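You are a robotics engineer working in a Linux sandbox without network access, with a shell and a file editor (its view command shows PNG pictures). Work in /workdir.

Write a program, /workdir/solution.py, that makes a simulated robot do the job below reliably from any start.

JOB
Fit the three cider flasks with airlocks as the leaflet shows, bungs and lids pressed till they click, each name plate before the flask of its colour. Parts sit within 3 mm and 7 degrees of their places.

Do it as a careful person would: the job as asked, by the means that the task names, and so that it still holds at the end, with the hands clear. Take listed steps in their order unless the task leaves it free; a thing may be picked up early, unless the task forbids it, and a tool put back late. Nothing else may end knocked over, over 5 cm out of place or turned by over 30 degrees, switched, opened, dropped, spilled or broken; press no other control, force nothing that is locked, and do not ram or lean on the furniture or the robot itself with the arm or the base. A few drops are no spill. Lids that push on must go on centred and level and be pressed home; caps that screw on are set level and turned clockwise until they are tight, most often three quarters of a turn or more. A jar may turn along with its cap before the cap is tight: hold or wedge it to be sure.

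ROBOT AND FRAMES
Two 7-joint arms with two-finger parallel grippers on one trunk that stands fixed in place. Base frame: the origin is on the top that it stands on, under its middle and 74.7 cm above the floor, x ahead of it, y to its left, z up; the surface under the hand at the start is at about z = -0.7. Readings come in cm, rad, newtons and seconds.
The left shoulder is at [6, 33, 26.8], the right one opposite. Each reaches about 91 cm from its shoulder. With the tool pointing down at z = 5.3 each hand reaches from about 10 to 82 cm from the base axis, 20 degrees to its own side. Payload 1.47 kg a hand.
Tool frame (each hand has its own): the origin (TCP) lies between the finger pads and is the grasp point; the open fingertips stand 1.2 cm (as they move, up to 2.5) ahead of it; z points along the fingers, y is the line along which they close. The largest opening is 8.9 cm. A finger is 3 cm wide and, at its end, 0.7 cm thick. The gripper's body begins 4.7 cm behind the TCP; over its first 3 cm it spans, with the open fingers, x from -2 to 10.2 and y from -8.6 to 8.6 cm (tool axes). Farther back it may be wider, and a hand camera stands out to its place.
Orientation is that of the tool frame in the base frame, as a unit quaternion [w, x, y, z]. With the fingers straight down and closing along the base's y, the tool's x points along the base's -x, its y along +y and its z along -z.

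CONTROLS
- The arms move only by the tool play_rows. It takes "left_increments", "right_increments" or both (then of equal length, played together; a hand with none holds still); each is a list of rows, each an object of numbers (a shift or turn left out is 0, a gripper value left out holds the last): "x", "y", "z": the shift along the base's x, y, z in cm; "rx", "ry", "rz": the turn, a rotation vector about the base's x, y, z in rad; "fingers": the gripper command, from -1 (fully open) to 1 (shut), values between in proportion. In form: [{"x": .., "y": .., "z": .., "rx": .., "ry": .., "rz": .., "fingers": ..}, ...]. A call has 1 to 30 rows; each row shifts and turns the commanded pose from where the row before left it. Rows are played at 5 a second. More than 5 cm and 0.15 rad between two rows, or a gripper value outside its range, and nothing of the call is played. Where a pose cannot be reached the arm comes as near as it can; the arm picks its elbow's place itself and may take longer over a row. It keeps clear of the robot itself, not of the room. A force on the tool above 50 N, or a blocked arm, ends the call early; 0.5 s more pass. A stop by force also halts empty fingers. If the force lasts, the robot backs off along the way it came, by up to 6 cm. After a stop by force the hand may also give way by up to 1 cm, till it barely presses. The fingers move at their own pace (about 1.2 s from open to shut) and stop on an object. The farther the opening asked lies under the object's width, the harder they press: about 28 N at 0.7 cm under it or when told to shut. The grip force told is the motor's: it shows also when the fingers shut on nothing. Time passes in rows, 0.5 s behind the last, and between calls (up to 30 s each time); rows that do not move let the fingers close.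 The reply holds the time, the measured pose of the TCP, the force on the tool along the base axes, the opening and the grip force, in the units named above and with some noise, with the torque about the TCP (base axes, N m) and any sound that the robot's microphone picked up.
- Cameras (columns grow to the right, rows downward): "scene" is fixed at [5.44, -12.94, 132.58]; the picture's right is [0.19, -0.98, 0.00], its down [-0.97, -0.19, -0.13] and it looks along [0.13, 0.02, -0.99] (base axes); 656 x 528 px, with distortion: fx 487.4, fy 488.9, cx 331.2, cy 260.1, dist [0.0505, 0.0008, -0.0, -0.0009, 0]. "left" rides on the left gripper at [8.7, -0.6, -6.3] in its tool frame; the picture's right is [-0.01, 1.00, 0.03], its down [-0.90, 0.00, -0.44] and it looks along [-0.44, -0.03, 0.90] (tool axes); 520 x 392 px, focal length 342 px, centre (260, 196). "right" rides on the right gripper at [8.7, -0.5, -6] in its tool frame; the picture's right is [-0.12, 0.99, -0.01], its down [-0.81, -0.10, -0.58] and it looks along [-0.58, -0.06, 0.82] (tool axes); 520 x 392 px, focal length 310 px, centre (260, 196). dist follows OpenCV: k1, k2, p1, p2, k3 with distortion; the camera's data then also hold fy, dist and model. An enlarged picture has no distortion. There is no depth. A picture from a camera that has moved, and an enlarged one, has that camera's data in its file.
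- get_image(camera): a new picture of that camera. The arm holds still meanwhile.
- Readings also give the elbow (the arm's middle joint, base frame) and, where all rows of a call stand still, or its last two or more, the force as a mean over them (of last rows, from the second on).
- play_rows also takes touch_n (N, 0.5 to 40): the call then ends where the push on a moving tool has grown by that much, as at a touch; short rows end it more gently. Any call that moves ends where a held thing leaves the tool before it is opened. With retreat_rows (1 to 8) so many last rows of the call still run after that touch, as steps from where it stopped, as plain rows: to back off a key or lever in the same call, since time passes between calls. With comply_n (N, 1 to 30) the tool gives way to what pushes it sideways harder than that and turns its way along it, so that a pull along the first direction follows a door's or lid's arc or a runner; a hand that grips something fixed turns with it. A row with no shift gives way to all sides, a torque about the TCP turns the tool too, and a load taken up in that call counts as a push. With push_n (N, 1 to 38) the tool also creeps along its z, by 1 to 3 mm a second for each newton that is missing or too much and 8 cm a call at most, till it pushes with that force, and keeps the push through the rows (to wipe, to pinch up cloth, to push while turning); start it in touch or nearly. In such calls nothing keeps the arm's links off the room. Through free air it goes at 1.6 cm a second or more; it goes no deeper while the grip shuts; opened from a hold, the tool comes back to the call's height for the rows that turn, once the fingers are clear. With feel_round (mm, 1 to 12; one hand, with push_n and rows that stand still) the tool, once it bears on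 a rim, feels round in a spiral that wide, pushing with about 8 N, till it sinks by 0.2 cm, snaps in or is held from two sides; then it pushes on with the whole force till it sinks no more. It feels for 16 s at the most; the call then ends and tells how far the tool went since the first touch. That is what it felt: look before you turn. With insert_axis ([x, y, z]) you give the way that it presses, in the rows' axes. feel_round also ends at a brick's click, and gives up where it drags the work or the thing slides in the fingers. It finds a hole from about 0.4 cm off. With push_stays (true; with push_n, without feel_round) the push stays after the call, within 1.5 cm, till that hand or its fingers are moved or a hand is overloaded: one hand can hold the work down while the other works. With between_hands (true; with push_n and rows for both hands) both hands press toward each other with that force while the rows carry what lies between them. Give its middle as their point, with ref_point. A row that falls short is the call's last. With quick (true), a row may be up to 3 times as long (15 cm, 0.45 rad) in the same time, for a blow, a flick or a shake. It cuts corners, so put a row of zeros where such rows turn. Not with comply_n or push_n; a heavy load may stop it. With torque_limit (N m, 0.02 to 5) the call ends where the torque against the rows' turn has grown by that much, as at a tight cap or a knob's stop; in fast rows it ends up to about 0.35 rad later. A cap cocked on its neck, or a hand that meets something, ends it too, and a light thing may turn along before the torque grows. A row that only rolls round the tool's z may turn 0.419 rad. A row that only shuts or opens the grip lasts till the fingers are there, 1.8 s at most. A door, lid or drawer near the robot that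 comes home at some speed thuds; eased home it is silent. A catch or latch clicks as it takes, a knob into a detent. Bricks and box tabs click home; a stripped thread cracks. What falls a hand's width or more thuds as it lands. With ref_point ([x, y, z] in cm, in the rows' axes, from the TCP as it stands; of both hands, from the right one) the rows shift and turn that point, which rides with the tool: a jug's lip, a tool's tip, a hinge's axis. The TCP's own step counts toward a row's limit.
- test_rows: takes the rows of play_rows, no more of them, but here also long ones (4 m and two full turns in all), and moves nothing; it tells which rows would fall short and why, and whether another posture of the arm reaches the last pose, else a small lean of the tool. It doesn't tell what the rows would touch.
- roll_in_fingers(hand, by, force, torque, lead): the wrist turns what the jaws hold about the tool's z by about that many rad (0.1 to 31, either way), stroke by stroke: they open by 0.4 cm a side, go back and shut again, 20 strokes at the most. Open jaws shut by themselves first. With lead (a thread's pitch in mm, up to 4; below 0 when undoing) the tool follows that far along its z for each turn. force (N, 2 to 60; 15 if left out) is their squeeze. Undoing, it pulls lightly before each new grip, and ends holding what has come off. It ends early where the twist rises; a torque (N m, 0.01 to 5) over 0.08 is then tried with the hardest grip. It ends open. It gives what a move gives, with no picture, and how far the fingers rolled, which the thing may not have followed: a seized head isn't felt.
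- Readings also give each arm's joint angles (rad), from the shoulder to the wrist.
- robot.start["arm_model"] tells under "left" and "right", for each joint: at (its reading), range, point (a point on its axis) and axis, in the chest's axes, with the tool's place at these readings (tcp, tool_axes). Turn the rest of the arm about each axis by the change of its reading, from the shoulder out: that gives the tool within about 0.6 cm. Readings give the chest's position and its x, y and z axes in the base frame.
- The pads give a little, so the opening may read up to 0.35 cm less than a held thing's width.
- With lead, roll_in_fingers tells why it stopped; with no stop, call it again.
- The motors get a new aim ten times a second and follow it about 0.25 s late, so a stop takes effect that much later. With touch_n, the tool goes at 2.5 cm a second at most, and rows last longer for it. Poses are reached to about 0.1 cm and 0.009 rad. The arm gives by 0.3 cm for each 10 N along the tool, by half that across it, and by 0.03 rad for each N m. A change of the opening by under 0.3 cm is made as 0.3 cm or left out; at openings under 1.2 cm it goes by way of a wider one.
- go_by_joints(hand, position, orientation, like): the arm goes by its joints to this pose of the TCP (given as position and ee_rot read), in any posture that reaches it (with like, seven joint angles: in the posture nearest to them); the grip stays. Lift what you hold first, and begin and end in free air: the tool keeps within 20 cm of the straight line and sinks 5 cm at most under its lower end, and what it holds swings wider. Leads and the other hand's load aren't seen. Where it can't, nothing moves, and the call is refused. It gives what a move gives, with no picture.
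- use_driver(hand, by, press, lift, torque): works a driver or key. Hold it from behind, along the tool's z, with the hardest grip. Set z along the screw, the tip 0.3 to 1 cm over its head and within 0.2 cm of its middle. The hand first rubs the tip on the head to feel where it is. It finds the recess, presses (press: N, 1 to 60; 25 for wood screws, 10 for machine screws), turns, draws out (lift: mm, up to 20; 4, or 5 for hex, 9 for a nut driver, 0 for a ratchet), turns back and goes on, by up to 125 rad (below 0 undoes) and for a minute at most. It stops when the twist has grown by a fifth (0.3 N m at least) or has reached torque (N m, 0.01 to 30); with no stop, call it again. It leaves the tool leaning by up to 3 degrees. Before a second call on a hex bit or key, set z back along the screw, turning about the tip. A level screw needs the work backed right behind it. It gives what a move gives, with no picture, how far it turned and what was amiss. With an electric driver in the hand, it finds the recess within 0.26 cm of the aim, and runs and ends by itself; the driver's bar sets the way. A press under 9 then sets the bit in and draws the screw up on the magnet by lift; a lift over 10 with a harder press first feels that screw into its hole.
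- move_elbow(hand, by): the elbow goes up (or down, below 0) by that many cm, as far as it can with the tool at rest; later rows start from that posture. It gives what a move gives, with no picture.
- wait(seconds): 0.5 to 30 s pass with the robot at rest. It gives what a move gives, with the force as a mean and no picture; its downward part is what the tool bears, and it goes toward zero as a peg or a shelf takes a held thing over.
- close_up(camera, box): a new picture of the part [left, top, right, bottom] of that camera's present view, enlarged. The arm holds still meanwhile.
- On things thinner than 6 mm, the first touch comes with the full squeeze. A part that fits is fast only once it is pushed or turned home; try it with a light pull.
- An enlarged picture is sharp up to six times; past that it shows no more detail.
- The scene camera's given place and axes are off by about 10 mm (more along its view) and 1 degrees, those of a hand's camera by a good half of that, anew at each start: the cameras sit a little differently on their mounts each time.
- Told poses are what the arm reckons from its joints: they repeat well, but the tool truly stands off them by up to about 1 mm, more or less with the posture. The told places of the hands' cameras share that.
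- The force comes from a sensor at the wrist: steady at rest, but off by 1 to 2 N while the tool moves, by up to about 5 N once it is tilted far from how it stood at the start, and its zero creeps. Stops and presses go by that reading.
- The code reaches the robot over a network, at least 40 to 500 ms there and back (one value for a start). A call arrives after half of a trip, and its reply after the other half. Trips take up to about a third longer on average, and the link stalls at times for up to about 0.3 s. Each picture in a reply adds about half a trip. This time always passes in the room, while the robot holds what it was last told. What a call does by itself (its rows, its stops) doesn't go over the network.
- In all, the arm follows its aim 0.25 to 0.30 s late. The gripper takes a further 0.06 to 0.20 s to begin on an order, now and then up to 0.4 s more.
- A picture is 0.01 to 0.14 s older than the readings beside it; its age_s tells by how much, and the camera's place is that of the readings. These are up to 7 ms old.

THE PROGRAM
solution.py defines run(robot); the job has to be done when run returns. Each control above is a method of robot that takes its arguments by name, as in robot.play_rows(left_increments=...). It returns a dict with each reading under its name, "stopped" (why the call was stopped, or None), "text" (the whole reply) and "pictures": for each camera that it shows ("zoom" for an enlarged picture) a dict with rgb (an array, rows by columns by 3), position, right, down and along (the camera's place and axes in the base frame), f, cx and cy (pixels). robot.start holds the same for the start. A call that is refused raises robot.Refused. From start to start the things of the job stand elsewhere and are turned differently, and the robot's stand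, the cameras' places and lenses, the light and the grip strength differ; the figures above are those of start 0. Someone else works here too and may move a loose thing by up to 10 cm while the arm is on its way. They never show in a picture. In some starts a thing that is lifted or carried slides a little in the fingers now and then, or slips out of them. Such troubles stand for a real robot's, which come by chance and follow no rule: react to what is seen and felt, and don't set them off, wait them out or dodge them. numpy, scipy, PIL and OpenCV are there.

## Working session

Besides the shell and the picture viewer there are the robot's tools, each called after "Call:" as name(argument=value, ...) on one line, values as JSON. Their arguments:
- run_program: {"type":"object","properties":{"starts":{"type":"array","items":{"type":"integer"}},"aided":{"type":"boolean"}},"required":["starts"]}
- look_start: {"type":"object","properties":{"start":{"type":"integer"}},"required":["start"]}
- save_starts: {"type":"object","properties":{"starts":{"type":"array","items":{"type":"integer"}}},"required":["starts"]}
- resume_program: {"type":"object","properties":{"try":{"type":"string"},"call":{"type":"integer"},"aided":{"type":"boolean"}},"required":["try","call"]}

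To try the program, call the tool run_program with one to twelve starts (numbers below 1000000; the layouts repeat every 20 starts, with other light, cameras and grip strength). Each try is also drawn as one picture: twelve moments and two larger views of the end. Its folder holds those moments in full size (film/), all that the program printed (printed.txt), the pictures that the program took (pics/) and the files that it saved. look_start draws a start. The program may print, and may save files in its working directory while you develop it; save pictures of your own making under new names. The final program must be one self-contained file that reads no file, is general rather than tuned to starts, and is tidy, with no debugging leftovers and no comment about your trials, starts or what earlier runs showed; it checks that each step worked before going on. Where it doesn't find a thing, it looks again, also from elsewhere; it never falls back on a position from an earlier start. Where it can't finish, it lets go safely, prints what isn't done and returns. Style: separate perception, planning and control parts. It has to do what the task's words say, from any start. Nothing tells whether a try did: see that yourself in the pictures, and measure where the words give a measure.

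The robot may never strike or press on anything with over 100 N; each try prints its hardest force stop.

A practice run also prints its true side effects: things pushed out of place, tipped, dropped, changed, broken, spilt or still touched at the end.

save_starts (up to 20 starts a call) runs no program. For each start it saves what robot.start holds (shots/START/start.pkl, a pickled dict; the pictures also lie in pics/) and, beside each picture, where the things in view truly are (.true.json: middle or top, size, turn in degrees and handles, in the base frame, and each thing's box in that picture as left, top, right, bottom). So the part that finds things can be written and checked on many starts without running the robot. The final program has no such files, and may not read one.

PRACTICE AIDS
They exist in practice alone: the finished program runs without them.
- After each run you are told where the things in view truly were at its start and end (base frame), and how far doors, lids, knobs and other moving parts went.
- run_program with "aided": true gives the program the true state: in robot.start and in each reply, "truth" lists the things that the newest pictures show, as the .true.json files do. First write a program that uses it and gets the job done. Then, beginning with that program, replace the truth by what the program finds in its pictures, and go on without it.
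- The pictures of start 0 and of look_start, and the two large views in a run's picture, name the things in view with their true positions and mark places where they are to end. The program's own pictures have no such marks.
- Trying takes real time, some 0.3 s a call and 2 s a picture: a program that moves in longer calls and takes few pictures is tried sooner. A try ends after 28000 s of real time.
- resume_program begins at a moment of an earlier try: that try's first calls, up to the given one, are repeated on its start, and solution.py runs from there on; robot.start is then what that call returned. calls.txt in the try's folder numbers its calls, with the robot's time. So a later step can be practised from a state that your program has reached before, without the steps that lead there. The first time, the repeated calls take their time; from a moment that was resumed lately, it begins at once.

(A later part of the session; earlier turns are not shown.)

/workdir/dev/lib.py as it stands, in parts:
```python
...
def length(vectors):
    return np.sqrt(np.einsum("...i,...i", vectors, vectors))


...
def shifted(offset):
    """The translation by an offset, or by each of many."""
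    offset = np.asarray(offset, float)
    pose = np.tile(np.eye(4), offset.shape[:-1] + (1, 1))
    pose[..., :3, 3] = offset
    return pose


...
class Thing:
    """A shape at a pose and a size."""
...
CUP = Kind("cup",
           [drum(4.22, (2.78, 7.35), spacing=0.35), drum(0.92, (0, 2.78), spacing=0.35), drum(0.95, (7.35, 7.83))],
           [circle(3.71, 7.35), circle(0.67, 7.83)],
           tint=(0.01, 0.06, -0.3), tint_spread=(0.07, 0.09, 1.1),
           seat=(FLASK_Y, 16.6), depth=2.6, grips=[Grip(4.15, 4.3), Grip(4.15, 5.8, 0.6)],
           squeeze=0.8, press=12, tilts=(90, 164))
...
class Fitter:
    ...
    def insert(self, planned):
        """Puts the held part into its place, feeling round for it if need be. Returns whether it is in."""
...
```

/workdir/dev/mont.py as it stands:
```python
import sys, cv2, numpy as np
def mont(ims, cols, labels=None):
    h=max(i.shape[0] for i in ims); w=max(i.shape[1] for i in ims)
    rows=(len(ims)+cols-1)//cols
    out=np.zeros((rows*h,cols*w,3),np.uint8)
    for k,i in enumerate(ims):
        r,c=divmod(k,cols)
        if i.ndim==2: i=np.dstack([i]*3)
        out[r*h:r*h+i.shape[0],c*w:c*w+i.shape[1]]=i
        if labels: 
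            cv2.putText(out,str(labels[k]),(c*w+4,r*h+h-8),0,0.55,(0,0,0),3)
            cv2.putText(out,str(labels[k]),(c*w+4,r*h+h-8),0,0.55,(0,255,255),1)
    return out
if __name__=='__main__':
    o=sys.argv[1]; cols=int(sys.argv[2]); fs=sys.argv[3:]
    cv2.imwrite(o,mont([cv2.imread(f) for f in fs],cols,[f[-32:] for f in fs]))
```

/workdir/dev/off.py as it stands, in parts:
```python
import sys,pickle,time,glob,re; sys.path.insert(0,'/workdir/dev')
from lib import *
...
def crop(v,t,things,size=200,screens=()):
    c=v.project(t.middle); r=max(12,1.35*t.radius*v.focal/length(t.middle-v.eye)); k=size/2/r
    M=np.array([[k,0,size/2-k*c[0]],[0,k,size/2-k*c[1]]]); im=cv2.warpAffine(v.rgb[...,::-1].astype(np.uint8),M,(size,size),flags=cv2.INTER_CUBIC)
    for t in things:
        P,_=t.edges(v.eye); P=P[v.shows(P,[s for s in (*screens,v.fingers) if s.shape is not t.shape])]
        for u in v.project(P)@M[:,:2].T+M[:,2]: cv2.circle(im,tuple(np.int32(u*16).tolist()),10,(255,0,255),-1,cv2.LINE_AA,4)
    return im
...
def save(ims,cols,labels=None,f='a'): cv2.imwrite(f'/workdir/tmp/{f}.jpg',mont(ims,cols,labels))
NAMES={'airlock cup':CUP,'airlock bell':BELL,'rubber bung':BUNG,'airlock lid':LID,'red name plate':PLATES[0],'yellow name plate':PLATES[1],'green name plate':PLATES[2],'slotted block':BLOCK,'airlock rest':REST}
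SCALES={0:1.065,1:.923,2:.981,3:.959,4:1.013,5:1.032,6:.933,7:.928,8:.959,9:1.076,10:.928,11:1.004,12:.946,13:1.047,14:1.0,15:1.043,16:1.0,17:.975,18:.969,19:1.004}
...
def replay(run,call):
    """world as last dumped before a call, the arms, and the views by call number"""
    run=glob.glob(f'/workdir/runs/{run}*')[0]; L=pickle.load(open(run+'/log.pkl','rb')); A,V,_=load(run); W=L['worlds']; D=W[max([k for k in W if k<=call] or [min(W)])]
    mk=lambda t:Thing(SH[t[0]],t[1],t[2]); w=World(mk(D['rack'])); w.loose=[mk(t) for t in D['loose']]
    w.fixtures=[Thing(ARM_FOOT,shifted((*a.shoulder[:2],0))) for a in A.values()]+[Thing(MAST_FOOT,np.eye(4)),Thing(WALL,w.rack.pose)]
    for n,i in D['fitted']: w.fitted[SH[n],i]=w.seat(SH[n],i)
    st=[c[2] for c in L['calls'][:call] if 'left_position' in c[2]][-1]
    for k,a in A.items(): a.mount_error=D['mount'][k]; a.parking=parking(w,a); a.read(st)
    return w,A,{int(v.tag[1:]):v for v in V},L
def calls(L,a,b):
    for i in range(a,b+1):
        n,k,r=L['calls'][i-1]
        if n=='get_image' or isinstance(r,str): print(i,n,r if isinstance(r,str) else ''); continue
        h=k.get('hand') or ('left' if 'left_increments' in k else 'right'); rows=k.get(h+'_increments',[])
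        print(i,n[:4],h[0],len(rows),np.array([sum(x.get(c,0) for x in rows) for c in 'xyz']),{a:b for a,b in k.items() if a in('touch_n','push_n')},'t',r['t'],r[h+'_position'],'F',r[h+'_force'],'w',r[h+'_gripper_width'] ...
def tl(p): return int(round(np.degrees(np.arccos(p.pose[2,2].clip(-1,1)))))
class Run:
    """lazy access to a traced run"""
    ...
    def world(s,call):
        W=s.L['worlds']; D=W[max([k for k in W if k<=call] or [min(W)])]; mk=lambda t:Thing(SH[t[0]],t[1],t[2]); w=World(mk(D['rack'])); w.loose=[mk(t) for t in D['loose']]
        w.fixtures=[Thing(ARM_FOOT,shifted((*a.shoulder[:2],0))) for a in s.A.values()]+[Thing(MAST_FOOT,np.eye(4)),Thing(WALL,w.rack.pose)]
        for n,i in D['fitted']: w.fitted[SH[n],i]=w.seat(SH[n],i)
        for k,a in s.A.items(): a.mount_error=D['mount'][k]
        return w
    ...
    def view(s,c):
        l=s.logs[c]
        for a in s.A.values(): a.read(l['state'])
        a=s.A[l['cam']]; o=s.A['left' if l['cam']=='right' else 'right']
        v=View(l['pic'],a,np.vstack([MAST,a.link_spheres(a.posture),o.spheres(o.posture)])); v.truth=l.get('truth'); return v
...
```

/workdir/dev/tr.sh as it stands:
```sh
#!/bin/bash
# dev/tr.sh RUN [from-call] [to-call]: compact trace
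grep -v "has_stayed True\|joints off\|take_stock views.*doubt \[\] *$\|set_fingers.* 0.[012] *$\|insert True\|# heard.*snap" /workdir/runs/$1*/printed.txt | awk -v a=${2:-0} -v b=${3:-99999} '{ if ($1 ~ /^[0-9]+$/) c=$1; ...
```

View /workdir/tmp/a.jpg

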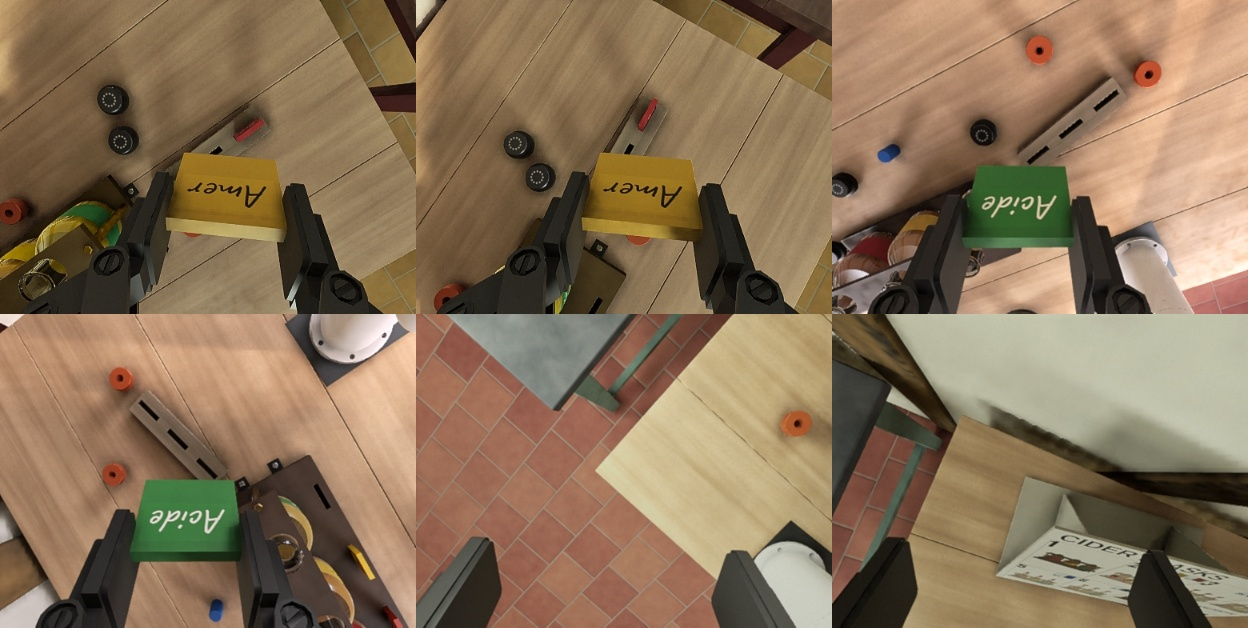

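```bash
cd /workdir; cat > dev/bells.py <<'E'
"""history of the true offset of each seated bell from its cup"""
from off import *
for run in sys.argv[1:]:
  for d in sorted(glob.glob(f'/workdir/runs/{run}*')):
    R=Run(d.split('/')[-1]); H={}
    for c,l in R.logs.items():
        T=l['truth'] or []
        for t in T:
            if t['name']=='airlock bell' and 18<t['centre'][2]<26.5:
                cups=[u for u in T if u['name']=='airlock cup' and length(np.subtract(u['centre'],t['centre']))<3.2]
                if cups:
                    e=np.subtract(t['centre'],cups[0]['centre']).round(1); h=H.setdefault(tuple(np.round(np.array(cups[0]['centre'][:2])/4)),[]); s=f'{e[0]:.1f},{e[1]:.1f}/{t["tilt"]}'
                    if not h or h[-1][1]!=s: h.append((c,s))
    print(d[-12:])
    for k,h in H.items(): print('   ',' '.join(f'{c}:{s}' for c,s in h))
E
cd tmp; python ../dev/bells.py 023 024 025 028; ../dev/tr.sh 028_start113 300 400 | grep -A7 "==== .* bell" | grep -v "set_fingers\|follow"
```

```text
023_start103
    506:0.1,0.1/0 584:0.0,0.1/0
    530:-0.1,0.1/0
    554:0.0,0.0/0
023_start115
    518:-0.1,0.1/0 594:-0.2,0.1/0
    542:-0.1,0.1/0 618:-0.3,-0.1/1
    566:0.0,0.0/0
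024_start101
    299:0.0,0.0/0
    323:-0.1,0.1/0 415:-0.2,0.1/0
    364:0.1,0.0/0
024_start110
    336:0.0,-0.1/0 419:-0.3,-0.2/1
    361:-0.1,0.0/0 439:-0.2,0.1/0
    386:-0.1,0.0/0
024_start112
    536:-0.1,0.0/0
    560:0.0,0.0/0
025_start104
    314:-0.1,0.0/0 395:-0.1,0.1/0
    338:-0.1,-0.1/0
    367:0.1,-0.1/0
025_start106
    292:0.0,0.0/0 344:0.1,0.1/0
    316:0.0,0.0/0
025_start107
    312:0.0,0.0/0
    336:0.0,0.2/0
    360:0.0,0.1/0
028_start108
    424:-0.2,0.1/0 500:0.0,0.0/0
    448:-0.1,-0.1/0 525:-0.3,-0.2/1
    472:-0.1,0.0/0
028_start109
    290:-0.2,0.0/0 370:-0.1,-0.1/0
    316:0.0,0.0/0 393:0.1,0.1/0
    342:-0.1,0.0/0
028_start111
    396:-0.1,0.0/0
    422:0.0,0.0/0 499:0.0,-0.1/0
    446:0.0,0.1/0
028_start113
    345:0.0,0.1/0
    369:-0.2,0.1/0 463:-0.2,0.0/0
    393:0.1,0.1/0
 321 519 ==== left bell@[17.66 68.71 1.59]/0 w2.6 tilt 0->0 seat True
 338 545 find_held moved [0.05 0.01 0.05] 0.1deg err[0.04 -0.05 -0.01]/0 
 338 545 rack_offset [-0.07 -0. 0.03] 
 345 554 rack_offset [-0.02 0.01 0.08] 
 345 554 find_seated [0. 0.11 -0.]/0 err[0.04 0.11 -0.13]/0 
 346 555 ==== left bell@[49.17 26.35 1.59]/0 w2.6 tilt 0->0 seat True
 362 578 find_held moved [0.02 0.01 0.02] 0.1deg err[-0.03 0.02 -0.08]/0 
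 362 578 rack_offset [-0.08 0.05 0.05] 
 369 586 rack_offset [-0.03 0.06 0.08] 
 369 586 find_seated [-0.13 0.09 0.]/0 err[0.03 0.04 -0.13]/0 
 370 587 ==== left bell@[28.95 -30.54 1.59]/0 w2.6 tilt 0->0 seat True
 386 611 find_held moved [0.04 0.02 0.04] 0.1deg err[0.01 0.05 0.]/0 
 386 611 rack_offset [-0.04 0.04 -0.] 
 393 619 rack_offset [-0. -0.03 0.16] 
 393 619 find_seated [0.05 0.11 -0.]/0 err[-0.03 0.07 -0.13]/0 
 394 620 ==== left lid@[40.19 58.93 0.95]/0 w4.5 tilt 0->0 seat True
```

```bash
cd /workdir; cd tmp; cat > t1.py <<'E'
import sys; sys.path.insert(0,'/workdir/dev')
from off import *
ims=[]
for run in ('028_start108','028_start109','028_start113','023_start115'):
    R=Run(run)
    for c,l in R.logs.items():
        T=l['truth'] or []; lids=[t for t in T if t['name']=='airlock lid' and 20<t['centre'][2]<27]
        for t in T:
            if t['name']=='airlock bell' and any(length(np.subtract(u['centre'],t['centre']))<2 for u in lids):
                v=R.view(c); print(run,c,l['cam'],(v.eye-t['centre']).round(1),t); 
                if len(ims)<8: ims.append(crop(v,Thing(CUP,shifted(np.array(t['centre'])-5*Z)),[],260))
save(ims,4)
E
python t1.py | cut -c1-330
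```

```text
028_start108 500 right [16.5 18.6 -3.3] {'name': 'airlock bell', 'centre': [35.0, 0.0, 21.9], 'size': [2.4, 2.4, 3.5], 'yaw': 81.0, 'tilt': 0, 'foot_top_z': [20.2, 23.6]}
028_start108 502 right [ 16.5  18.2 -10.9] {'name': 'airlock bell', 'centre': [35.0, 0.0, 21.9], 'size': [2.4, 2.4, 3.5], 'yaw': 81.0, 'tilt': 0, 'foot_top_z': [20.2, 23.6]}
028_start108 512 right [-0.6 20.5 11.6] {'name': 'airlock bell', 'centre': [35.0, 0.0, 21.9], 'size': [2.4, 2.4, 3.5], 'yaw': 81.0, 'tilt': 0, 'foot_top_z': [20.2, 23.6]}
028_start108 514 right [-0.6 20.7 12.3] {'name': 'airlock bell', 'centre': [35.0, 0.0, 21.9], 'size': [2.4, 2.4, 3.5], 'yaw': 81.0, 'tilt': 0, 'foot_top_z': [20.2, 23.6]}
028_start108 525 right [ 16.4 -11.9  -3.2] {'name': 'airlock bell', 'centre': [35.0, 0.0, 21.9], 'size': [2.4, 2.4, 3.5], 'yaw': 81.0, 'tilt': 0, 'foot_top_z': [20.2, 23.6]}
028_start108 525 right [ 15.9 -23.8  -3.2] {'name': 'airlock bell', 'centre': [35.5, 11.9, 21.9], 'size': [2.4, 2.4, 3.5], 'yaw': -86.0, 'tilt': 1, 'foot_top_z': [20.1, 23.6]}
028_start108 527 right [ 16.4 -12.3 -10.8] {'name': 'airlock bell', 'centre': [35.0, 0.0, 21.9], 'size': [2.4, 2.4, 3.5], 'yaw': 81.0, 'tilt': 0, 'foot_top_z': [20.2, 23.6]}
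028_start108 527 right [ 15.9 -24.2 -10.8] {'name': 'airlock bell', 'centre': [35.5, 11.9, 21.9], 'size': [2.4, 2.4, 3.5], 'yaw': -86.0, 'tilt': 1, 'foot_top_z': [20.1, 23.6]}
028_start108 537 right [ 2.2 -3.7 11.6] {'name': 'airlock bell', 'centre': [35.0, 0.0, 21.9], 'size': [2.4, 2.4, 3.5], 'yaw': 81.0, 'tilt': 0, 'foot_top_z': [20.2, 23.6]}
028_start108 537 right [  1.8 -15.6  11.6] {'name': 'airlock bell', 'centre': [35.5, 11.9, 21.9], 'size': [2.4, 2.4, 3.5], 'yaw': -86.0, 'tilt': 1, 'foot_top_z': [20.1, 23.6]}
028_start109 370 right [ 32.9 -16.8  -5.1] {'name': 'airlock bell', 'centre': [39.9, -18.7, 24.7], 'size': [2.7, 2.7, 3.9], 'yaw': 12.0, 'tilt': 0, 'foot_top_z': [22.8, 26.7]}
028_start109 372 right [ 32.8 -16.8 -12.7] {'name': 'airlock bell', 'centre': [39.9, -18.7, 24.7], 'size': [2.7, 2.7, 3.9], 'yaw': 12.0, 'tilt': 0, 'foot_top_z': [22.8, 26.7]}
028_start109 382 right [-2.3 17.7 12.5] {'name': 'airlock bell', 'centre': [39.9, -18.7, 24.7], 'size': [2.7, 2.7, 3.9], 'yaw': 12.0, 'tilt': 0, 'foot_top_z': [22.8, 26.7]}
028_start109 393 right [ 47.7 -26.7  -5.1] {'name': 'airlock bell', 'centre': [32.4, -7.4, 24.7], 'size': [2.7, 2.7, 3.9], 'yaw': -98.0, 'tilt': 0, 'foot_top_z': [22.8, 26.7]}
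028_start109 393 right [ 40.2 -15.4  -5.1] {'name': 'airlock bell', 'centre': [39.9, -18.7, 24.7], 'size': [2.7, 2.7, 3.9], 'yaw': 12.0, 'tilt': 0, 'foot_top_z': [22.8, 26.7]}
028_start109 395 right [ 47.6 -26.8 -12.8] {'name': 'airlock bell', 'centre': [32.4, -7.4, 24.7], 'size': [2.7, 2.7, 3.9], 'yaw': -98.0, 'tilt': 0, 'foot_top_z': [22.8, 26.7]}
028_start109 395 right [ 40.1 -15.4 -12.8] {'name': 'airlock bell', 'centre': [39.9, -18.7, 24.7], 'size': [2.7, 2.7, 3.9], 'yaw': 12.0, 'tilt': 0, 'foot_top_z': [22.8, 26.7]}
028_start109 405 right [ 23.7 -21.3  12.4] {'name': 'airlock bell', 'centre': [32.4, -7.4, 24.7], 'size': [2.7, 2.7, 3.9], 'yaw': -98.0, 'tilt': 0, 'foot_top_z': [22.8, 26.7]}
028_start109 405 right [ 16.2 -10.   12.4] {'name': 'airlock bell', 'centre': [39.9, -18.7, 24.7], 'size': [2.7, 2.7, 3.9], 'yaw': 12.0, 'tilt': 0, 'foot_top_z': [22.8, 26.7]}
028_start109 407 right [ 23.7 -21.4  12.9] {'name': 'airlock bell', 'centre': [32.4, -7.4, 24.7], 'size': [2.7, 2.7, 3.9], 'yaw': -98.0, 'tilt': 0, 'foot_top_z': [22.8, 26.7]}
028_start109 407 right [ 16.2 -10.1  12.9] {'name': 'airlock bell', 'centre': [39.9, -18.7, 24.7], 'size': [2.7, 2.7, 3.9], 'yaw': 12.0, 'tilt': 0, 'foot_top_z': [22.8, 26.7]}
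028_start113 438 left [24.8 28.4 -4.4] {'name': 'airlock bell', 'centre': [34.0, 23.3, 23.8], 'size': [2.6, 2.6, 3.8], 'yaw': -11.0, 'tilt': 0, 'foot_top_z': [21.9, 25.7]}
028_start113 440 left [ 25.   28.2 -12.2] {'name': 'airlock bell', 'centre': [34.0, 23.3, 23.8], 'size': [2.6, 2.6, 3.8], 'yaw': -11.0, 'tilt': 0, 'foot_top_z': [21.9, 25.7]}
028_start113 450 left [ 1.2 21.7 12.4] {'name': 'airlock bell', 'centre': [34.0, 23.3, 23.8], 'size': [2.6, 2.6, 3.8], 'yaw': -11.0, 'tilt': 0, 'foot_top_z': [21.9, 25.7]}
028_start113 452 left [ 1.1 21.7 13. ] {'name': 'airlock bell', 'centre': [34.0, 23.3, 23.8], 'size': [2.6, 2.6, 3.8], 'yaw': -11.0, 'tilt': 0, 'foot_top_z': [21.9, 25.7]}
028_start113 463 left [ 21.6 -44.6  -4.4] {'name': 'airlock bell', 'centre': [34.0, 23.3, 23.8], 'size': [2.6, 2.6, 3.8], 'yaw': -11.0, 'tilt': 0, 'foot_top_z': [21.9, 25.7]}
028_start113 463 left [ 22.7 -57.6  -4.4] {'name': 'airlock bell', 'centre': [32.9, 36.3, 23.8], 'size': [2.6, 2.6, 3.8], 'yaw': -7.0, 'tilt': 0, 'foot_top_z': [21.9, 25.7]}
028_start113 465 left [ 21.6 -44.9 -12.2] {'name': 'airlock bell', 'centre': [34.0, 23.3, 23.8], 'size': [2.6, 2.6, 3.8], 'yaw': -11.0, 'tilt': 0, 'foot_top_z': [21.9, 25.7]}
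028_start113 465 left [ 22.7 -57.9 -12.2] {'name': 'airlock bell', 'centre': [32.9, 36.3, 23.8], 'size': [2.6, 2.6, 3.8], 'yaw': -7.0, 'tilt': 0, 'foot_top_z': [21.9, 25.7]}
028_start113 475 left [ 8.6 -8.4 12.4] {'name': 'airlock bell', 'centre': [34.0, 23.3, 23.8], 'size': [2.6, 2.6, 3.8], 'yaw': -11.0, 'tilt': 0, 'foot_top_z': [21.9, 25.7]}
028_start113 475 left [  9.7 -21.4  12.4] {'name': 'airlock bell', 'centre': [32.9, 36.3, 23.8], 'size': [2.6, 2.6, 3.8], 'yaw': -7.0, 'tilt': 0, 'foot_top_z': [21.9, 25.7]}
023_start115 594 right [25.9  2.2 -7.1] {'name': 'airlock bell', 'centre': [35.0, -26.6, 23.7], 'size': [2.6, 2.6, 3.8], 'yaw': -128.0, 'tilt': 0, 'foot_top_z': [21.9, 25.6]}
023_start115 596 right [ 23.8   1.7 -15.1] {'name': 'airlock bell', 'centre': [35.0, -26.6, 23.7], 'size': [2.6, 2.6, 3.8], 'yaw': -128.0, 'tilt': 0, 'foot_top_z': [21.9, 25.6]}
023_start115 606 right [ 6.5 18.6 10. ] {'name': 'airlock bell', 'centre': [35.0, -26.6, 23.7], 'size': [2.6, 2.6, 3.8], 'yaw': -128.0, 'tilt': 0, 'foot_top_z': [21.9, 25.6]}
023_start115 618 right [  2.9 -57.3  -4.8] {'name': 'airlock bell', 'centre': [35.0, -26.6, 23.7], 'size': [2.6, 2.6, 3.8], 'yaw': -128.0, 'tilt': 0, 'foot_top_z': [21.9, 25.6]}
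023_start115 618 right [  4.6 -70.1  -4.8] {'name': 'airlock bell', 'centre': [33.3, -13.8, 23.7], 'size': [2.6, 2.6, 3.8], 'yaw': 131.0, 'tilt': 1, 'foot_top_z': [21.8, 25.6]}
023_start115 620 right [  3.  -57.2 -12.5] {'name': 'airlock bell', 'centre': [35.0, -26.6, 23.7], 'size': [2.6, 2.6, 3.8], 'yaw': -128.0, 'tilt': 0, 'foot_top_z': [21.9, 25.6]}
023_start115 620 right [  4.7 -70.  -12.5] {'name': 'airlock bell', 'centre': [33.3, -13.8, 23.7], 'size': [2.6, 2.6, 3.8], 'yaw': 131.0, 'tilt': 1, 'foot_top_z': [21.8, 25.6]}
023_start115 630 right [ 10.1 -14.4  12. ] {'name': 'airlock bell', 'centre': [35.0, -26.6, 23.7], 'size': [2.6, 2.6, 3.8], 'yaw': -128.0, 'tilt': 0, 'foot_top_z': [21.9, 25.6]}
023_start115 630 right [ 11.8 -27.2  12. ] {'name': 'airlock bell', 'centre': [33.3, -13.8, 23.7], 'size': [2.6, 2.6, 3.8], 'yaw': 131.0, 'tilt': 1, 'foot_top_z': [21.8, 25.6]}
```

View /workdir/tmp/a.jpg

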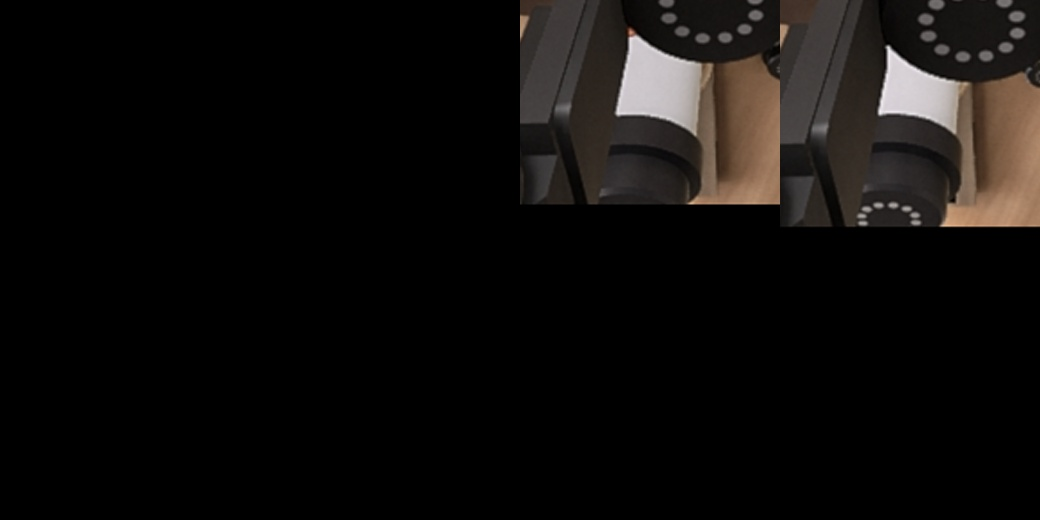

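```bash
cd /workdir; cat > dev/lidpress.py <<'E'
"""true places of bell, cup and lid call by call while a lid is pressed"""
from off import *
for run in sys.argv[1:]:
  for d in sorted(glob.glob(f'/workdir/runs/{run}*')):
    R=Run(d.split('/')[-1]); C=R.L['calls']; print(d[-12:])
    for i,(n,k,r) in enumerate(C):
        if isinstance(r,dict) and 'snap' in str(r.get('heard')):
            h='left' if 'left_increments' in k else 'right'; p=np.array(r[h+'_position'])
            if p[2]<21.5: continue
            for j in range(i-2,min(i+4,len(C))):
                n,k,r=C[j]; T={t['name'].split()[-1]:t for t in r.get('truth') or [] if length((t['centre']-p)[:2])<2.5 and t['centre'][2]>12}
                print('  ',j+1,k.get('touch_n',k.get('push_n','')),r.get(h+'_position'),r.get(h+'_force'),r.get('heard',''),'|',' '.join(f"{q} {T[q]['centre']}/{T[q]['tilt']}" for q in('cup','bell') if q in T))
            print()
E
cd tmp; python ../dev/lidpress.py 028_start108 028_start113 | sed 's/, /,/g'
```

```text
028_start108
   490  [35.05,-0.02,28.09] [0.2,-0.2,-0.1]  | cup [35.1,0.0,19.6]/0 bell [34.9,0.1,21.9]/0
   491 4.0 [35.03,-0.03,26.22] [-0.4,0.0,0.8]  | cup [35.1,0.0,19.6]/0 bell [35.0,0.0,21.9]/0
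   492 28.0 [35.0,-0.02,26.09] [-1.3,0.8,1.2] snap | cup [35.0,0.0,19.6]/0 bell [35.0,0.0,21.9]/0
   493  [35.04,-0.04,26.1] [0.1,0.0,-0.1]  | cup [35.0,0.0,19.6]/0 bell [35.0,0.0,21.9]/0
   494  [35.05,-0.08,28.07] [-0.1,0.0,-0.1]  | cup [35.0,0.0,19.6]/0 bell [35.0,0.0,21.9]/0
   495  [35.05,0.04,35.33] [0.3,0.0,-0.1]  | cup [35.0,0.0,19.6]/0 bell [35.0,0.0,21.9]/0

   515  [35.82,12.08,28.65] [-0.1,0.2,-0.2]  | cup [35.8,12.1,19.6]/0 bell [35.7,12.0,21.9]/0
   516 4.0 [35.83,12.1,26.67] [-0.1,0.0,0.7]  | cup [35.8,12.1,19.6]/0 bell [35.5,11.9,21.9]/0
   517 28.0 [35.82,12.16,26.57] [-0.2,-0.3,0.1] snap | cup [35.8,12.1,19.6]/1 bell [35.5,11.9,21.9]/1
   518  [35.83,12.07,26.6] [0.2,0.4,-0.1]  | cup [35.8,12.1,19.6]/0 bell [35.5,11.9,21.9]/1
   519  [35.8,12.05,28.64] [0.1,0.3,0.0]  | cup [35.8,12.1,19.6]/0 bell [35.5,11.9,21.9]/1
   520  [35.8,12.04,35.24] [0.2,-0.2,0.0]  | cup [35.8,12.1,19.6]/0 bell [35.5,11.9,21.9]/1

   538  [34.28,-11.97,27.84] [-0.2,0.3,-0.1]  | cup [34.3,-11.9,19.6]/0 bell [34.2,-11.9,21.9]/0
   539 4.0 [34.2,-11.97,26.06] [0.0,0.2,1.1]  | cup [34.2,-12.0,19.6]/0 bell [34.2,-12.0,21.9]/0
   540 28.0 [34.23,-11.89,25.96] [-0.1,0.6,0.8] snap | cup [34.2,-12.0,19.6]/0 bell [34.1,-12.0,21.9]/0
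   541  [34.22,-12.02,25.93] [0.1,0.0,-0.1]  | cup [34.2,-12.0,19.6]/0 bell [34.1,-12.0,21.9]/0
   542  [34.24,-11.92,27.85] [0.0,0.0,0.2]  | cup [34.2,-12.0,19.6]/0 bell [34.1,-12.0,21.9]/0
   543  [34.17,-11.96,35.29] [-0.1,0.3,0.4]  | cup [34.2,-12.0,19.6]/0 bell [34.1,-12.0,21.9]/0

028_start113
   242  [35.01,10.28,23.54] [0.2,0.3,0.1]  | 
   243  [35.01,10.28,23.54] [0.2,0.4,0.0]  | 
   244 40 [35.08,10.23,22.39] [-0.7,0.1,1.4] snap | 
   245  [35.01,10.31,23.59] [0.0,0.3,-0.2]  | 
   246  [34.94,10.26,23.44] [0.2,0.1,-0.1]  | 
   247  [35.12,10.24,30.43] [0.2,0.2,-0.3]  | 

   428  [33.9,23.16,29.78] [0.3,0.6,0.0]  | cup [34.0,23.2,21.3]/0 bell [34.0,23.3,23.8]/0
   429 4.0 [33.96,23.16,28.05] [0.1,0.8,0.8]  | cup [34.0,23.2,21.3]/1 bell [34.0,23.3,23.8]/1
   430 28.0 [34.0,23.19,27.95] [0.5,2.1,1.7] snap | cup [34.0,23.2,21.3]/1 bell [34.0,23.3,23.8]/1
   431  [33.93,23.13,27.83] [0.2,0.5,0.0]  | cup [34.0,23.2,21.3]/0 bell [34.0,23.3,23.8]/0
   432  [33.84,23.18,29.81] [0.1,0.6,-0.2]  | cup [34.0,23.2,21.3]/0 bell [34.0,23.3,23.8]/0
   433  [34.1,23.35,37.27] [0.3,0.4,-0.1]  | cup [34.0,23.2,21.3]/0 bell [34.0,23.3,23.8]/0

   453  [33.03,36.36,30.39] [0.3,0.3,-0.2]  | cup [33.1,36.3,21.3]/0 bell [32.9,36.4,23.8]/0
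   454 4.0 [33.04,36.37,28.48] [0.3,0.6,0.8]  | cup [33.1,36.3,21.3]/0 bell [32.9,36.3,23.8]/0
   455 28.0 [33.09,36.4,28.38] [-0.2,0.7,1.5] snap | cup [33.1,36.3,21.3]/0 bell [32.9,36.3,23.8]/0
   456  [33.0,36.33,28.38] [0.1,0.6,0.1]  | cup [33.1,36.3,21.3]/0 bell [32.9,36.3,23.8]/0
   457  [33.0,36.37,30.34] [0.2,0.4,0.1]  | cup [33.1,36.3,21.3]/0 bell [32.9,36.3,23.8]/0
   458  [33.13,36.44,37.31] [0.2,0.6,0.1]  | cup [33.1,36.3,21.3]/0 bell [32.9,36.3,23.8]/0

   476  [34.89,10.24,29.89] [0.0,0.5,-0.1]  | cup [35.0,10.2,21.3]/0 bell [35.1,10.3,23.8]/0
   477 4.0 [35.01,10.22,28.03] [0.1,0.6,0.9]  | cup [35.0,10.2,21.3]/0 bell [34.6,10.2,23.8]/4
   478 28.0 [35.03,10.18,27.95] [0.6,1.8,2.2] snap | cup [35.0,10.2,21.3]/0 bell [34.6,10.1,23.8]/3
   479  [34.9,10.21,27.87] [0.2,0.5,0.1]  | cup [35.0,10.2,21.3]/0 bell [34.6,10.2,23.8]/4
   480  [34.91,10.22,29.87] [0.2,0.6,-0.4]  | cup [35.0,10.2,21.3]/0 bell [34.6,10.2,23.8]/4
   481  [35.07,10.21,37.28] [0.1,0.6,-0.1]  | cup [35.0,10.2,21.3]/0 bell [34.6,10.2,23.8]/4
```

```bash
cd /workdir; cat > dev/lidpress.py <<'E'
"""true shift of the bell call by call while a lid is put on"""
from off import *
for run in sys.argv[1:]:
  for d in sorted(glob.glob(f'/workdir/runs/{run}*')):
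    R=Run(d.split('/')[-1]); C=R.L['calls']
    for i,(n,k,r) in enumerate(C):
        if isinstance(r,dict) and 'snap' in str(r.get('heard')):
            h='left' if 'left_increments' in k else 'right'; p=np.array(r[h+'_position'])
            def tr(j): return {t['name'].split()[-1]:t for t in C[j][2].get('truth') or [] if length((t['centre']-p)[:2])<2.5 and t['centre'][2]>12}
            j0=max(j for j in range(i) if C[j][0]=='get_image')+1; T=tr(j0)
            if not {'bell','cup','lid'}<=set(T): continue
            f=lambda a,b:'%+.1f,%+.1f'%tuple(np.subtract(a['centre'],b['centre'])[:2])
            print(d[-12:],j0+1,'w%.2f'%(C[j0][2][h+'_gripper_width']/R.world(i).rack.scale),'lid',f(T['lid'],T['cup']),'t',T['lid']['tilt'],'yaw%3d'%((T['lid']['yaw']-T['cup']['yaw'])%360),'bell',f(T['bell'],T['cup']),'|',' '.join(f"{C[j][1].get('touch_n',C[j][1].get('push_n',''))}:{f(tr(j)['bell'],tr(j-1)['bell'])}/{(tr(j)['bell']['yaw']-tr(j-1)['bell']['yaw']):.0f}/{(tr(j)['cup']['yaw']-tr(j-1)['cup']['yaw']):.0f}" for j in range(j0+1,i+2)).replace('+0.0,+0.0','0'),'| end',f(tr(i+1)['bell'],tr(i+1)['cup']))
E
cd tmp; python ../dev/lidpress.py 022 023 024 025 028
```

```text
022_start102 444 w4.19 lid +0.1,+0.1 t 1 yaw343 bell -0.1,+0.0 | 4.0:+0.0,+0.1/0/-1 28.0:+0.1,+0.0/0/1 :-0.1,-0.1/0/0 | end -0.1,+0.0
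022_start102 470 w4.03 lid -0.1,+0.1 t 0 yaw282 bell -0.2,+0.0 | 4.0:0/-1/-1 28.0:0/0/0 :0/0/0 | end -0.1,+0.0
022_start102 495 w4.22 lid +0.1,+0.1 t 0 yaw  1 bell +0.0,+0.1 | 4.0:+0.1,+0.0/0/0 28.0:0/0/1 :-0.1,+0.0/0/0 | end +0.0,+0.1
023_start103 574 w4.17 lid +0.1,+0.0 t 0 yaw 26 bell +0.1,+0.1 | 4.0:0/0/0 28.0:+0.0,-0.1/0/-1 :0/-1/0 | end +0.0,+0.1
023_start103 599 w4.09 lid +0.0,+0.0 t 1 yaw 91 bell -0.1,+0.1 | 4.0:0/0/0 28.0:0/0/0 :0/0/0 | end -0.1,+0.1
023_start103 624 w4.17 lid -0.1,+0.0 t 0 yaw  1 bell +0.0,+0.0 | 4.0:0/0/-1 28.0:0/-1/0 :+0.0,+0.1/0/0 | end +0.1,+0.1
023_start115 584 w4.04 lid -0.2,+0.0 t 0 yaw236 bell -0.1,+0.1 | 4.0:-0.1,+0.1/0/0 28.0:+0.0,-0.1/0/0 :-0.1,+0.0/0/-1 | end -0.2,+0.1
023_start115 607 w4.18 lid -0.1,+0.0 t 0 yaw277 bell -0.1,+0.1 | 4.0:-0.4,-0.2/-3/3 28.0:0/1/0 :+0.1,+0.0/-1/0 | end -0.3,-0.1
023_start115 631 w4.42 lid -0.2,+0.0 t 0 yaw237 bell +0.0,+0.0 | 4.0:-0.3,+0.0/0/-2 8.0:+0.1,+0.0/0/0 28.0:+0.0,-0.2/14/18 :+0.1,+0.0/0/0 | end -0.1,-0.2
024_start101 382 w4.13 lid -0.1,+0.0 t 0 yaw351 bell +0.0,+0.0 | 4.0:0/0/0 28.0:0/0/0 :0/-1/0 | end +0.0,+0.0
024_start101 405 w4.43 lid -0.1,+0.1 t 0 yaw201 bell -0.1,+0.1 | 4.0:0/0/0 28.0:0/-1/0 :-0.1,+0.0/1/1 | end -0.2,+0.1
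024_start101 428 w4.43 lid +0.0,-0.1 t 0 yaw181 bell +0.1,+0.0 | 4.0:0/0/0 28.0:0/0/0 :0/0/0 | end +0.0,+0.0
024_start110 407 w4.36 lid -0.1,-0.1 t 0 yaw 31 bell +0.0,-0.1 | 4.0:-0.3,-0.2/1/-3 28.0:0/0/1 :0/0/0 | end -0.3,-0.2
024_start110 442 w3.93 lid +0.1,-0.1 t 0 yaw 21 bell -0.2,+0.1 | 4.0:0/0/0 28.0:0/0/1 :0/0/0 :0/0/0 :0/0/0 :0/0/0 40:-0.2,-0.2/0/0 :+0.2,+0.1/0/0 | end -0.2,+0.1
024_start110 474 w4.18 lid +0.0,+0.0 t 0 yaw 84 bell -0.1,+0.0 | 4.0:0/0/0 28.0:0/0/0 :0/0/0 | end -0.1,+0.0
024_start112 580 w4.13 lid +0.0,+0.1 t 0 yaw139 bell -0.1,+0.0 | 4.0:0/-1/-1 28.0:0/1/1 :+0.0,-0.1/0/0 | end -0.1,-0.1
025_start104 385 w4.44 lid -0.1,+0.1 t 0 yaw192 bell -0.1,+0.0 | 4.0:+0.0,+0.1/0/1 28.0:0/1/0 :0/-1/0 | end -0.1,+0.1
025_start104 408 w4.25 lid -0.2,-0.1 t 0 yaw179 bell -0.1,-0.1 | 4.0:-0.2,-0.2/1/1 28.0:0/0/0 :0/0/0 | end -0.2,-0.3
025_start104 433 w4.12 lid -0.1,-0.1 t 1 yaw 97 bell +0.1,-0.1 | 4.0:-0.1,+0.0/0/1 28.0:0/0/0 :0/0/0 | end +0.0,+0.0
025_start106 334 w4.22 lid +0.1,+0.0 t 0 yaw272 bell +0.0,+0.0 | 4.0:+0.1,+0.1/0/0 28.0:0/0/0 :0/0/0 | end +0.1,+0.1
025_start106 359 w3.93 lid +0.1,+0.0 t 1 yaw220 bell +0.0,+0.0 | 4.0:+0.0,+0.1/-1/-1 28.0:0/0/0 :0/0/0 | end +0.0,+0.1
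025_start107 378 w4.27 lid +0.0,+0.1 t 0 yaw255 bell +0.0,+0.0 | 4.0:+0.0,+0.1/1/1 28.0:0/0/0 :+0.0,-0.1/0/0 | end +0.0,+0.0
025_start107 401 w4.49 lid +0.0,+0.2 t 0 yaw 78 bell +0.0,+0.2 | 4.0:+0.0,+0.1/0/0 28.0:+0.0,-0.1/1/0 :0/-1/0 | end +0.0,+0.2
025_start107 424 w4.23 lid +0.1,+0.1 t 1 yaw343 bell +0.0,+0.1 | 4.0:+0.0,+0.1/0/0 28.0:0/0/0 :+0.0,-0.1/0/0 | end +0.0,+0.1
028_start108 490 w4.21 lid +0.0,+0.0 t 0 yaw253 bell -0.2,+0.1 | 4.0:+0.1,-0.1/0/1 28.0:0/-1/-1 :0/0/0 | end +0.0,+0.0
028_start108 515 w3.91 lid +0.0,-0.1 t 1 yaw137 bell -0.1,-0.1 | 4.0:-0.2,-0.1/1/-2 28.0:0/1/0 :0/-1/-1 | end -0.3,-0.2
028_start108 538 w4.45 lid +0.0,-0.1 t 0 yaw172 bell -0.1,+0.0 | 4.0:+0.0,-0.1/0/0 28.0:-0.1,+0.0/0/0 :0/0/0 | end -0.1,+0.0
028_start109 360 w4.42 lid +0.0,+0.0 t 0 yaw 96 bell -0.2,+0.0 | 4.0:+0.1,+0.0/1/0 28.0:0/1/1 :+0.0,-0.1/0/-1 | end -0.1,-0.1
028_start109 383 w4.38 lid +0.0,+0.1 t 1 yaw191 bell +0.0,+0.0 | 4.0:+0.1,+0.1/-1/1 28.0:0/1/1 :0/0/0 | end +0.1,+0.1
028_start109 408 w4.10 lid -0.1,-0.1 t 0 yaw260 bell -0.1,+0.0 | 4.0:0/0/0 28.0:0/0/0 :-0.1,+0.0/0/0 | end -0.1,+0.0
028_start111 464 w4.17 lid -0.1,+0.2 t 0 yaw221 bell -0.1,+0.0 | 4.0:-0.1,+0.2/1/1 28.0:+0.1,+0.0/0/1 :+0.0,-0.1/0/-1 | end -0.1,+0.0
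028_start111 487 w4.17 lid +0.0,+0.1 t 1 yaw102 bell +0.0,+0.0 | 4.0:0/-1/0 28.0:+0.0,-0.1/1/1 :0/-1/0 | end +0.0,-0.1
028_start111 512 w4.06 lid +0.0,+0.1 t 1 yaw272 bell +0.0,+0.1 | 4.0:0/0/0 28.0:0/0/0 :+0.0,+0.1/0/1 | end +0.0,+0.2
028_start113 428 w4.35 lid -0.1,+0.0 t 0 yaw318 bell +0.0,+0.1 | 4.0:0/0/0 28.0:0/0/-1 :0/0/0 | end +0.0,+0.1
028_start113 453 w4.00 lid -0.1,+0.0 t 1 yaw115 bell -0.2,+0.1 | 4.0:+0.0,-0.1/0/0 28.0:0/0/0 :0/0/0 | end -0.2,+0.0
028_start113 476 w4.47 lid -0.2,+0.0 t 0 yaw 91 bell +0.1,+0.1 | 4.0:-0.5,-0.1/0/0 28.0:+0.0,-0.1/0/0 :+0.0,+0.1/0/0 | end -0.4,+0.0
```

```bash
cd /workdir; cd tmp; cat > t1.py <<'E'
import sys; sys.path.insert(0,'/workdir/dev')
from off import *
for run,a,b in (('028_start113',424,482),('028_start115' and '023_start115',603,634)):
    R=Run(run); C=R.L['calls']; cmd=None
    for i in range(a,b):
        n,k,r=C[i-1]
        if n=='get_image': print(i,'   look'); continue
        h=k.get('hand') or ('left' if 'left_increments' in k else 'right'); p=np.array(r[h+'_position'])
        if n=='go_by_joints': cmd=np.array(k['position']); print(i,'gbj',p-cmd); continue
        if cmd is None: continue
        d=np.array([sum(x.get(c,0) for x in k[h+'_increments']) for c in 'xyz']); cmd=cmd+d
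        print(i,'d',d,'meas-cmd',p-cmd,'STOP' if r['stopped'] else '')
        if r['stopped']: cmd=None
E
python t1.py | grep -v "^$" | head -90
```

```text
424 gbj [-0.05 -0.03  0.  ]
425 d [ 0.05  0.03 -0.  ] meas-cmd [-0.01 -0.04  0.02] 
426 d [-0.04  0.01 -7.42] meas-cmd [-0.    0.03  0.01] 
427    look
428 d [-0.15 -0.17  0.02] meas-cmd [ 0.01 -0.02 -0.06] 
429 d [-0.01  0.04 -2.83] meas-cmd [ 0.08 -0.06  1.04] STOP
436 gbj [ 0.02 -0.06  0.02]
437 d [ -0.02   0.06 -22.52] meas-cmd [0.01 0.11 0.02] 
438    look
439 d [ 0.07 -0.15 -7.73] meas-cmd [-0.03  0.08  0.14] 
440    look
441 d [ 0.04  0.03 -1.09] meas-cmd [-0.04  0.    0.12] 
442 d [ 0.01  0.07 -0.78] meas-cmd [-0.04  0.04  0.13] 
443 d [0 0 0] meas-cmd [0.14 0.11 0.52] 
444 d [-0.19 -0.18  0.38] meas-cmd [-0.05  0.04  0.22] 
445 d [0.13 0.29 9.02] meas-cmd [-0.08  0.02  0.01] 
446 d [ 0.06 -0.21 22.73] meas-cmd [-0.05 -0.06  0.1 ] 
447 gbj [-0.02  0.   -0.09]
448 d [ 0.02 -0.    0.09] meas-cmd [ 0.01  0.05 -0.06] 
449 d [-0.03 -0.04 -7.43] meas-cmd [-0.02  0.05 -0.04] 
450    look
451 d [-0.05  0.02  0.56] meas-cmd [ 0.03  0.04 -0.06] 
452    look
453 d [-0.01  0.03  0.02] meas-cmd [ 0.05  0.01 -0.1 ] 
454 d [-0.02  0.03 -2.86] meas-cmd [ 0.08 -0.    0.85] STOP
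461 gbj [0.06 0.12 0.04]
462 d [  5.81  -8.22 -22.54] meas-cmd [0.15 0.11 0.18] 
463    look
464 d [ 0.19 -0.12 -7.87] meas-cmd [-0.03 -0.03  0.18] 
465    look
466 d [ 0.18  0.14 -0.97] meas-cmd [ 0.   -0.02  0.14] 
467 d [-0.03 -0.   -0.76] meas-cmd [0.04 0.03 0.09] 
468 d [0 0 0] meas-cmd [ 0.01 -0.01  0.11] 
469 d [ 0.02 -0.01  0.79] meas-cmd [ 0.   -0.01  0.07] 
470 d [-0.21  0.12  8.92] meas-cmd [-0.02 -0.02  0.08] 
471 d [-5.88  8.24 22.39] meas-cmd [0.   0.02 0.17] 
472 gbj [-0.06  0.04  0.03]
473 d [ 0.06 -0.04 -0.03] meas-cmd [ 0.   -0.03  0.02] 
474 d [-0.06  0.06 -7.39] meas-cmd [-0.01 -0.   -0.  ] 
475    look
476 d [-0.11 -0.06 -0.01] meas-cmd [-0.01  0.02  0.06] 
477 d [ 0.   -0.02 -2.97] meas-cmd [0.11 0.01 1.17] STOP
603 gbj [ 0.1  -0.02 -0.07]
604 d [-0.1   0.02  0.07] meas-cmd [ 0.03 -0.   -0.05] 
605 d [-1.46 -1.17 -7.17] meas-cmd [-0.06 -0.04 -0.02] 
606    look
607 d [-0.03  0.13  0.12] meas-cmd [ 0.03 -0.04 -0.01] 
608 d [-0.09 -0.   -2.89] meas-cmd [ 0.06 -0.02  1.11] STOP
615 gbj [0.05 0.13 0.01]
616 gbj [0.12 0.08 0.02]
617 d [ -0.12  -0.08 -22.52] meas-cmd [ 0.08 -0.   -0.02] 
618    look
619 d [ 0.09  0.18 -7.7 ] meas-cmd [ 0.14 -0.04  0.02] 
620    look
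621 d [-0.06  0.04 -1.  ] meas-cmd [ 0.11 -0.03  0.01] 
622 d [ 0.03 -0.02 -0.79] meas-cmd [ 0.09 -0.01  0.01] 
623 d [0 0 0] meas-cmd [ 0.1  -0.02  0.01] 
624 d [-0.03  0.01  0.79] meas-cmd [ 0.12 -0.05 -0.11] 
625 d [-0.08 -0.17  8.79] meas-cmd [ 0.02  0.01 -0.1 ] 
626 d [ 0.25  0.11 22.55] meas-cmd [ 0.08 -0.1  -0.05] 
627 gbj [ 0.03 -0.08  0.07]
628 d [-0.03  0.08 -0.07] meas-cmd [0.02 0.06 0.  ] 
629 d [ 0.   -0.15 -7.34] meas-cmd [ 0.04  0.02 -0.06] 
630    look
631 d [-0.14 -0.01  0.12] meas-cmd [ 0.02 -0.04 -0.04] 
632 d [ 0.02  0.06 -2.9 ] meas-cmd [ 0.08 -0.06  1.57] STOP
```

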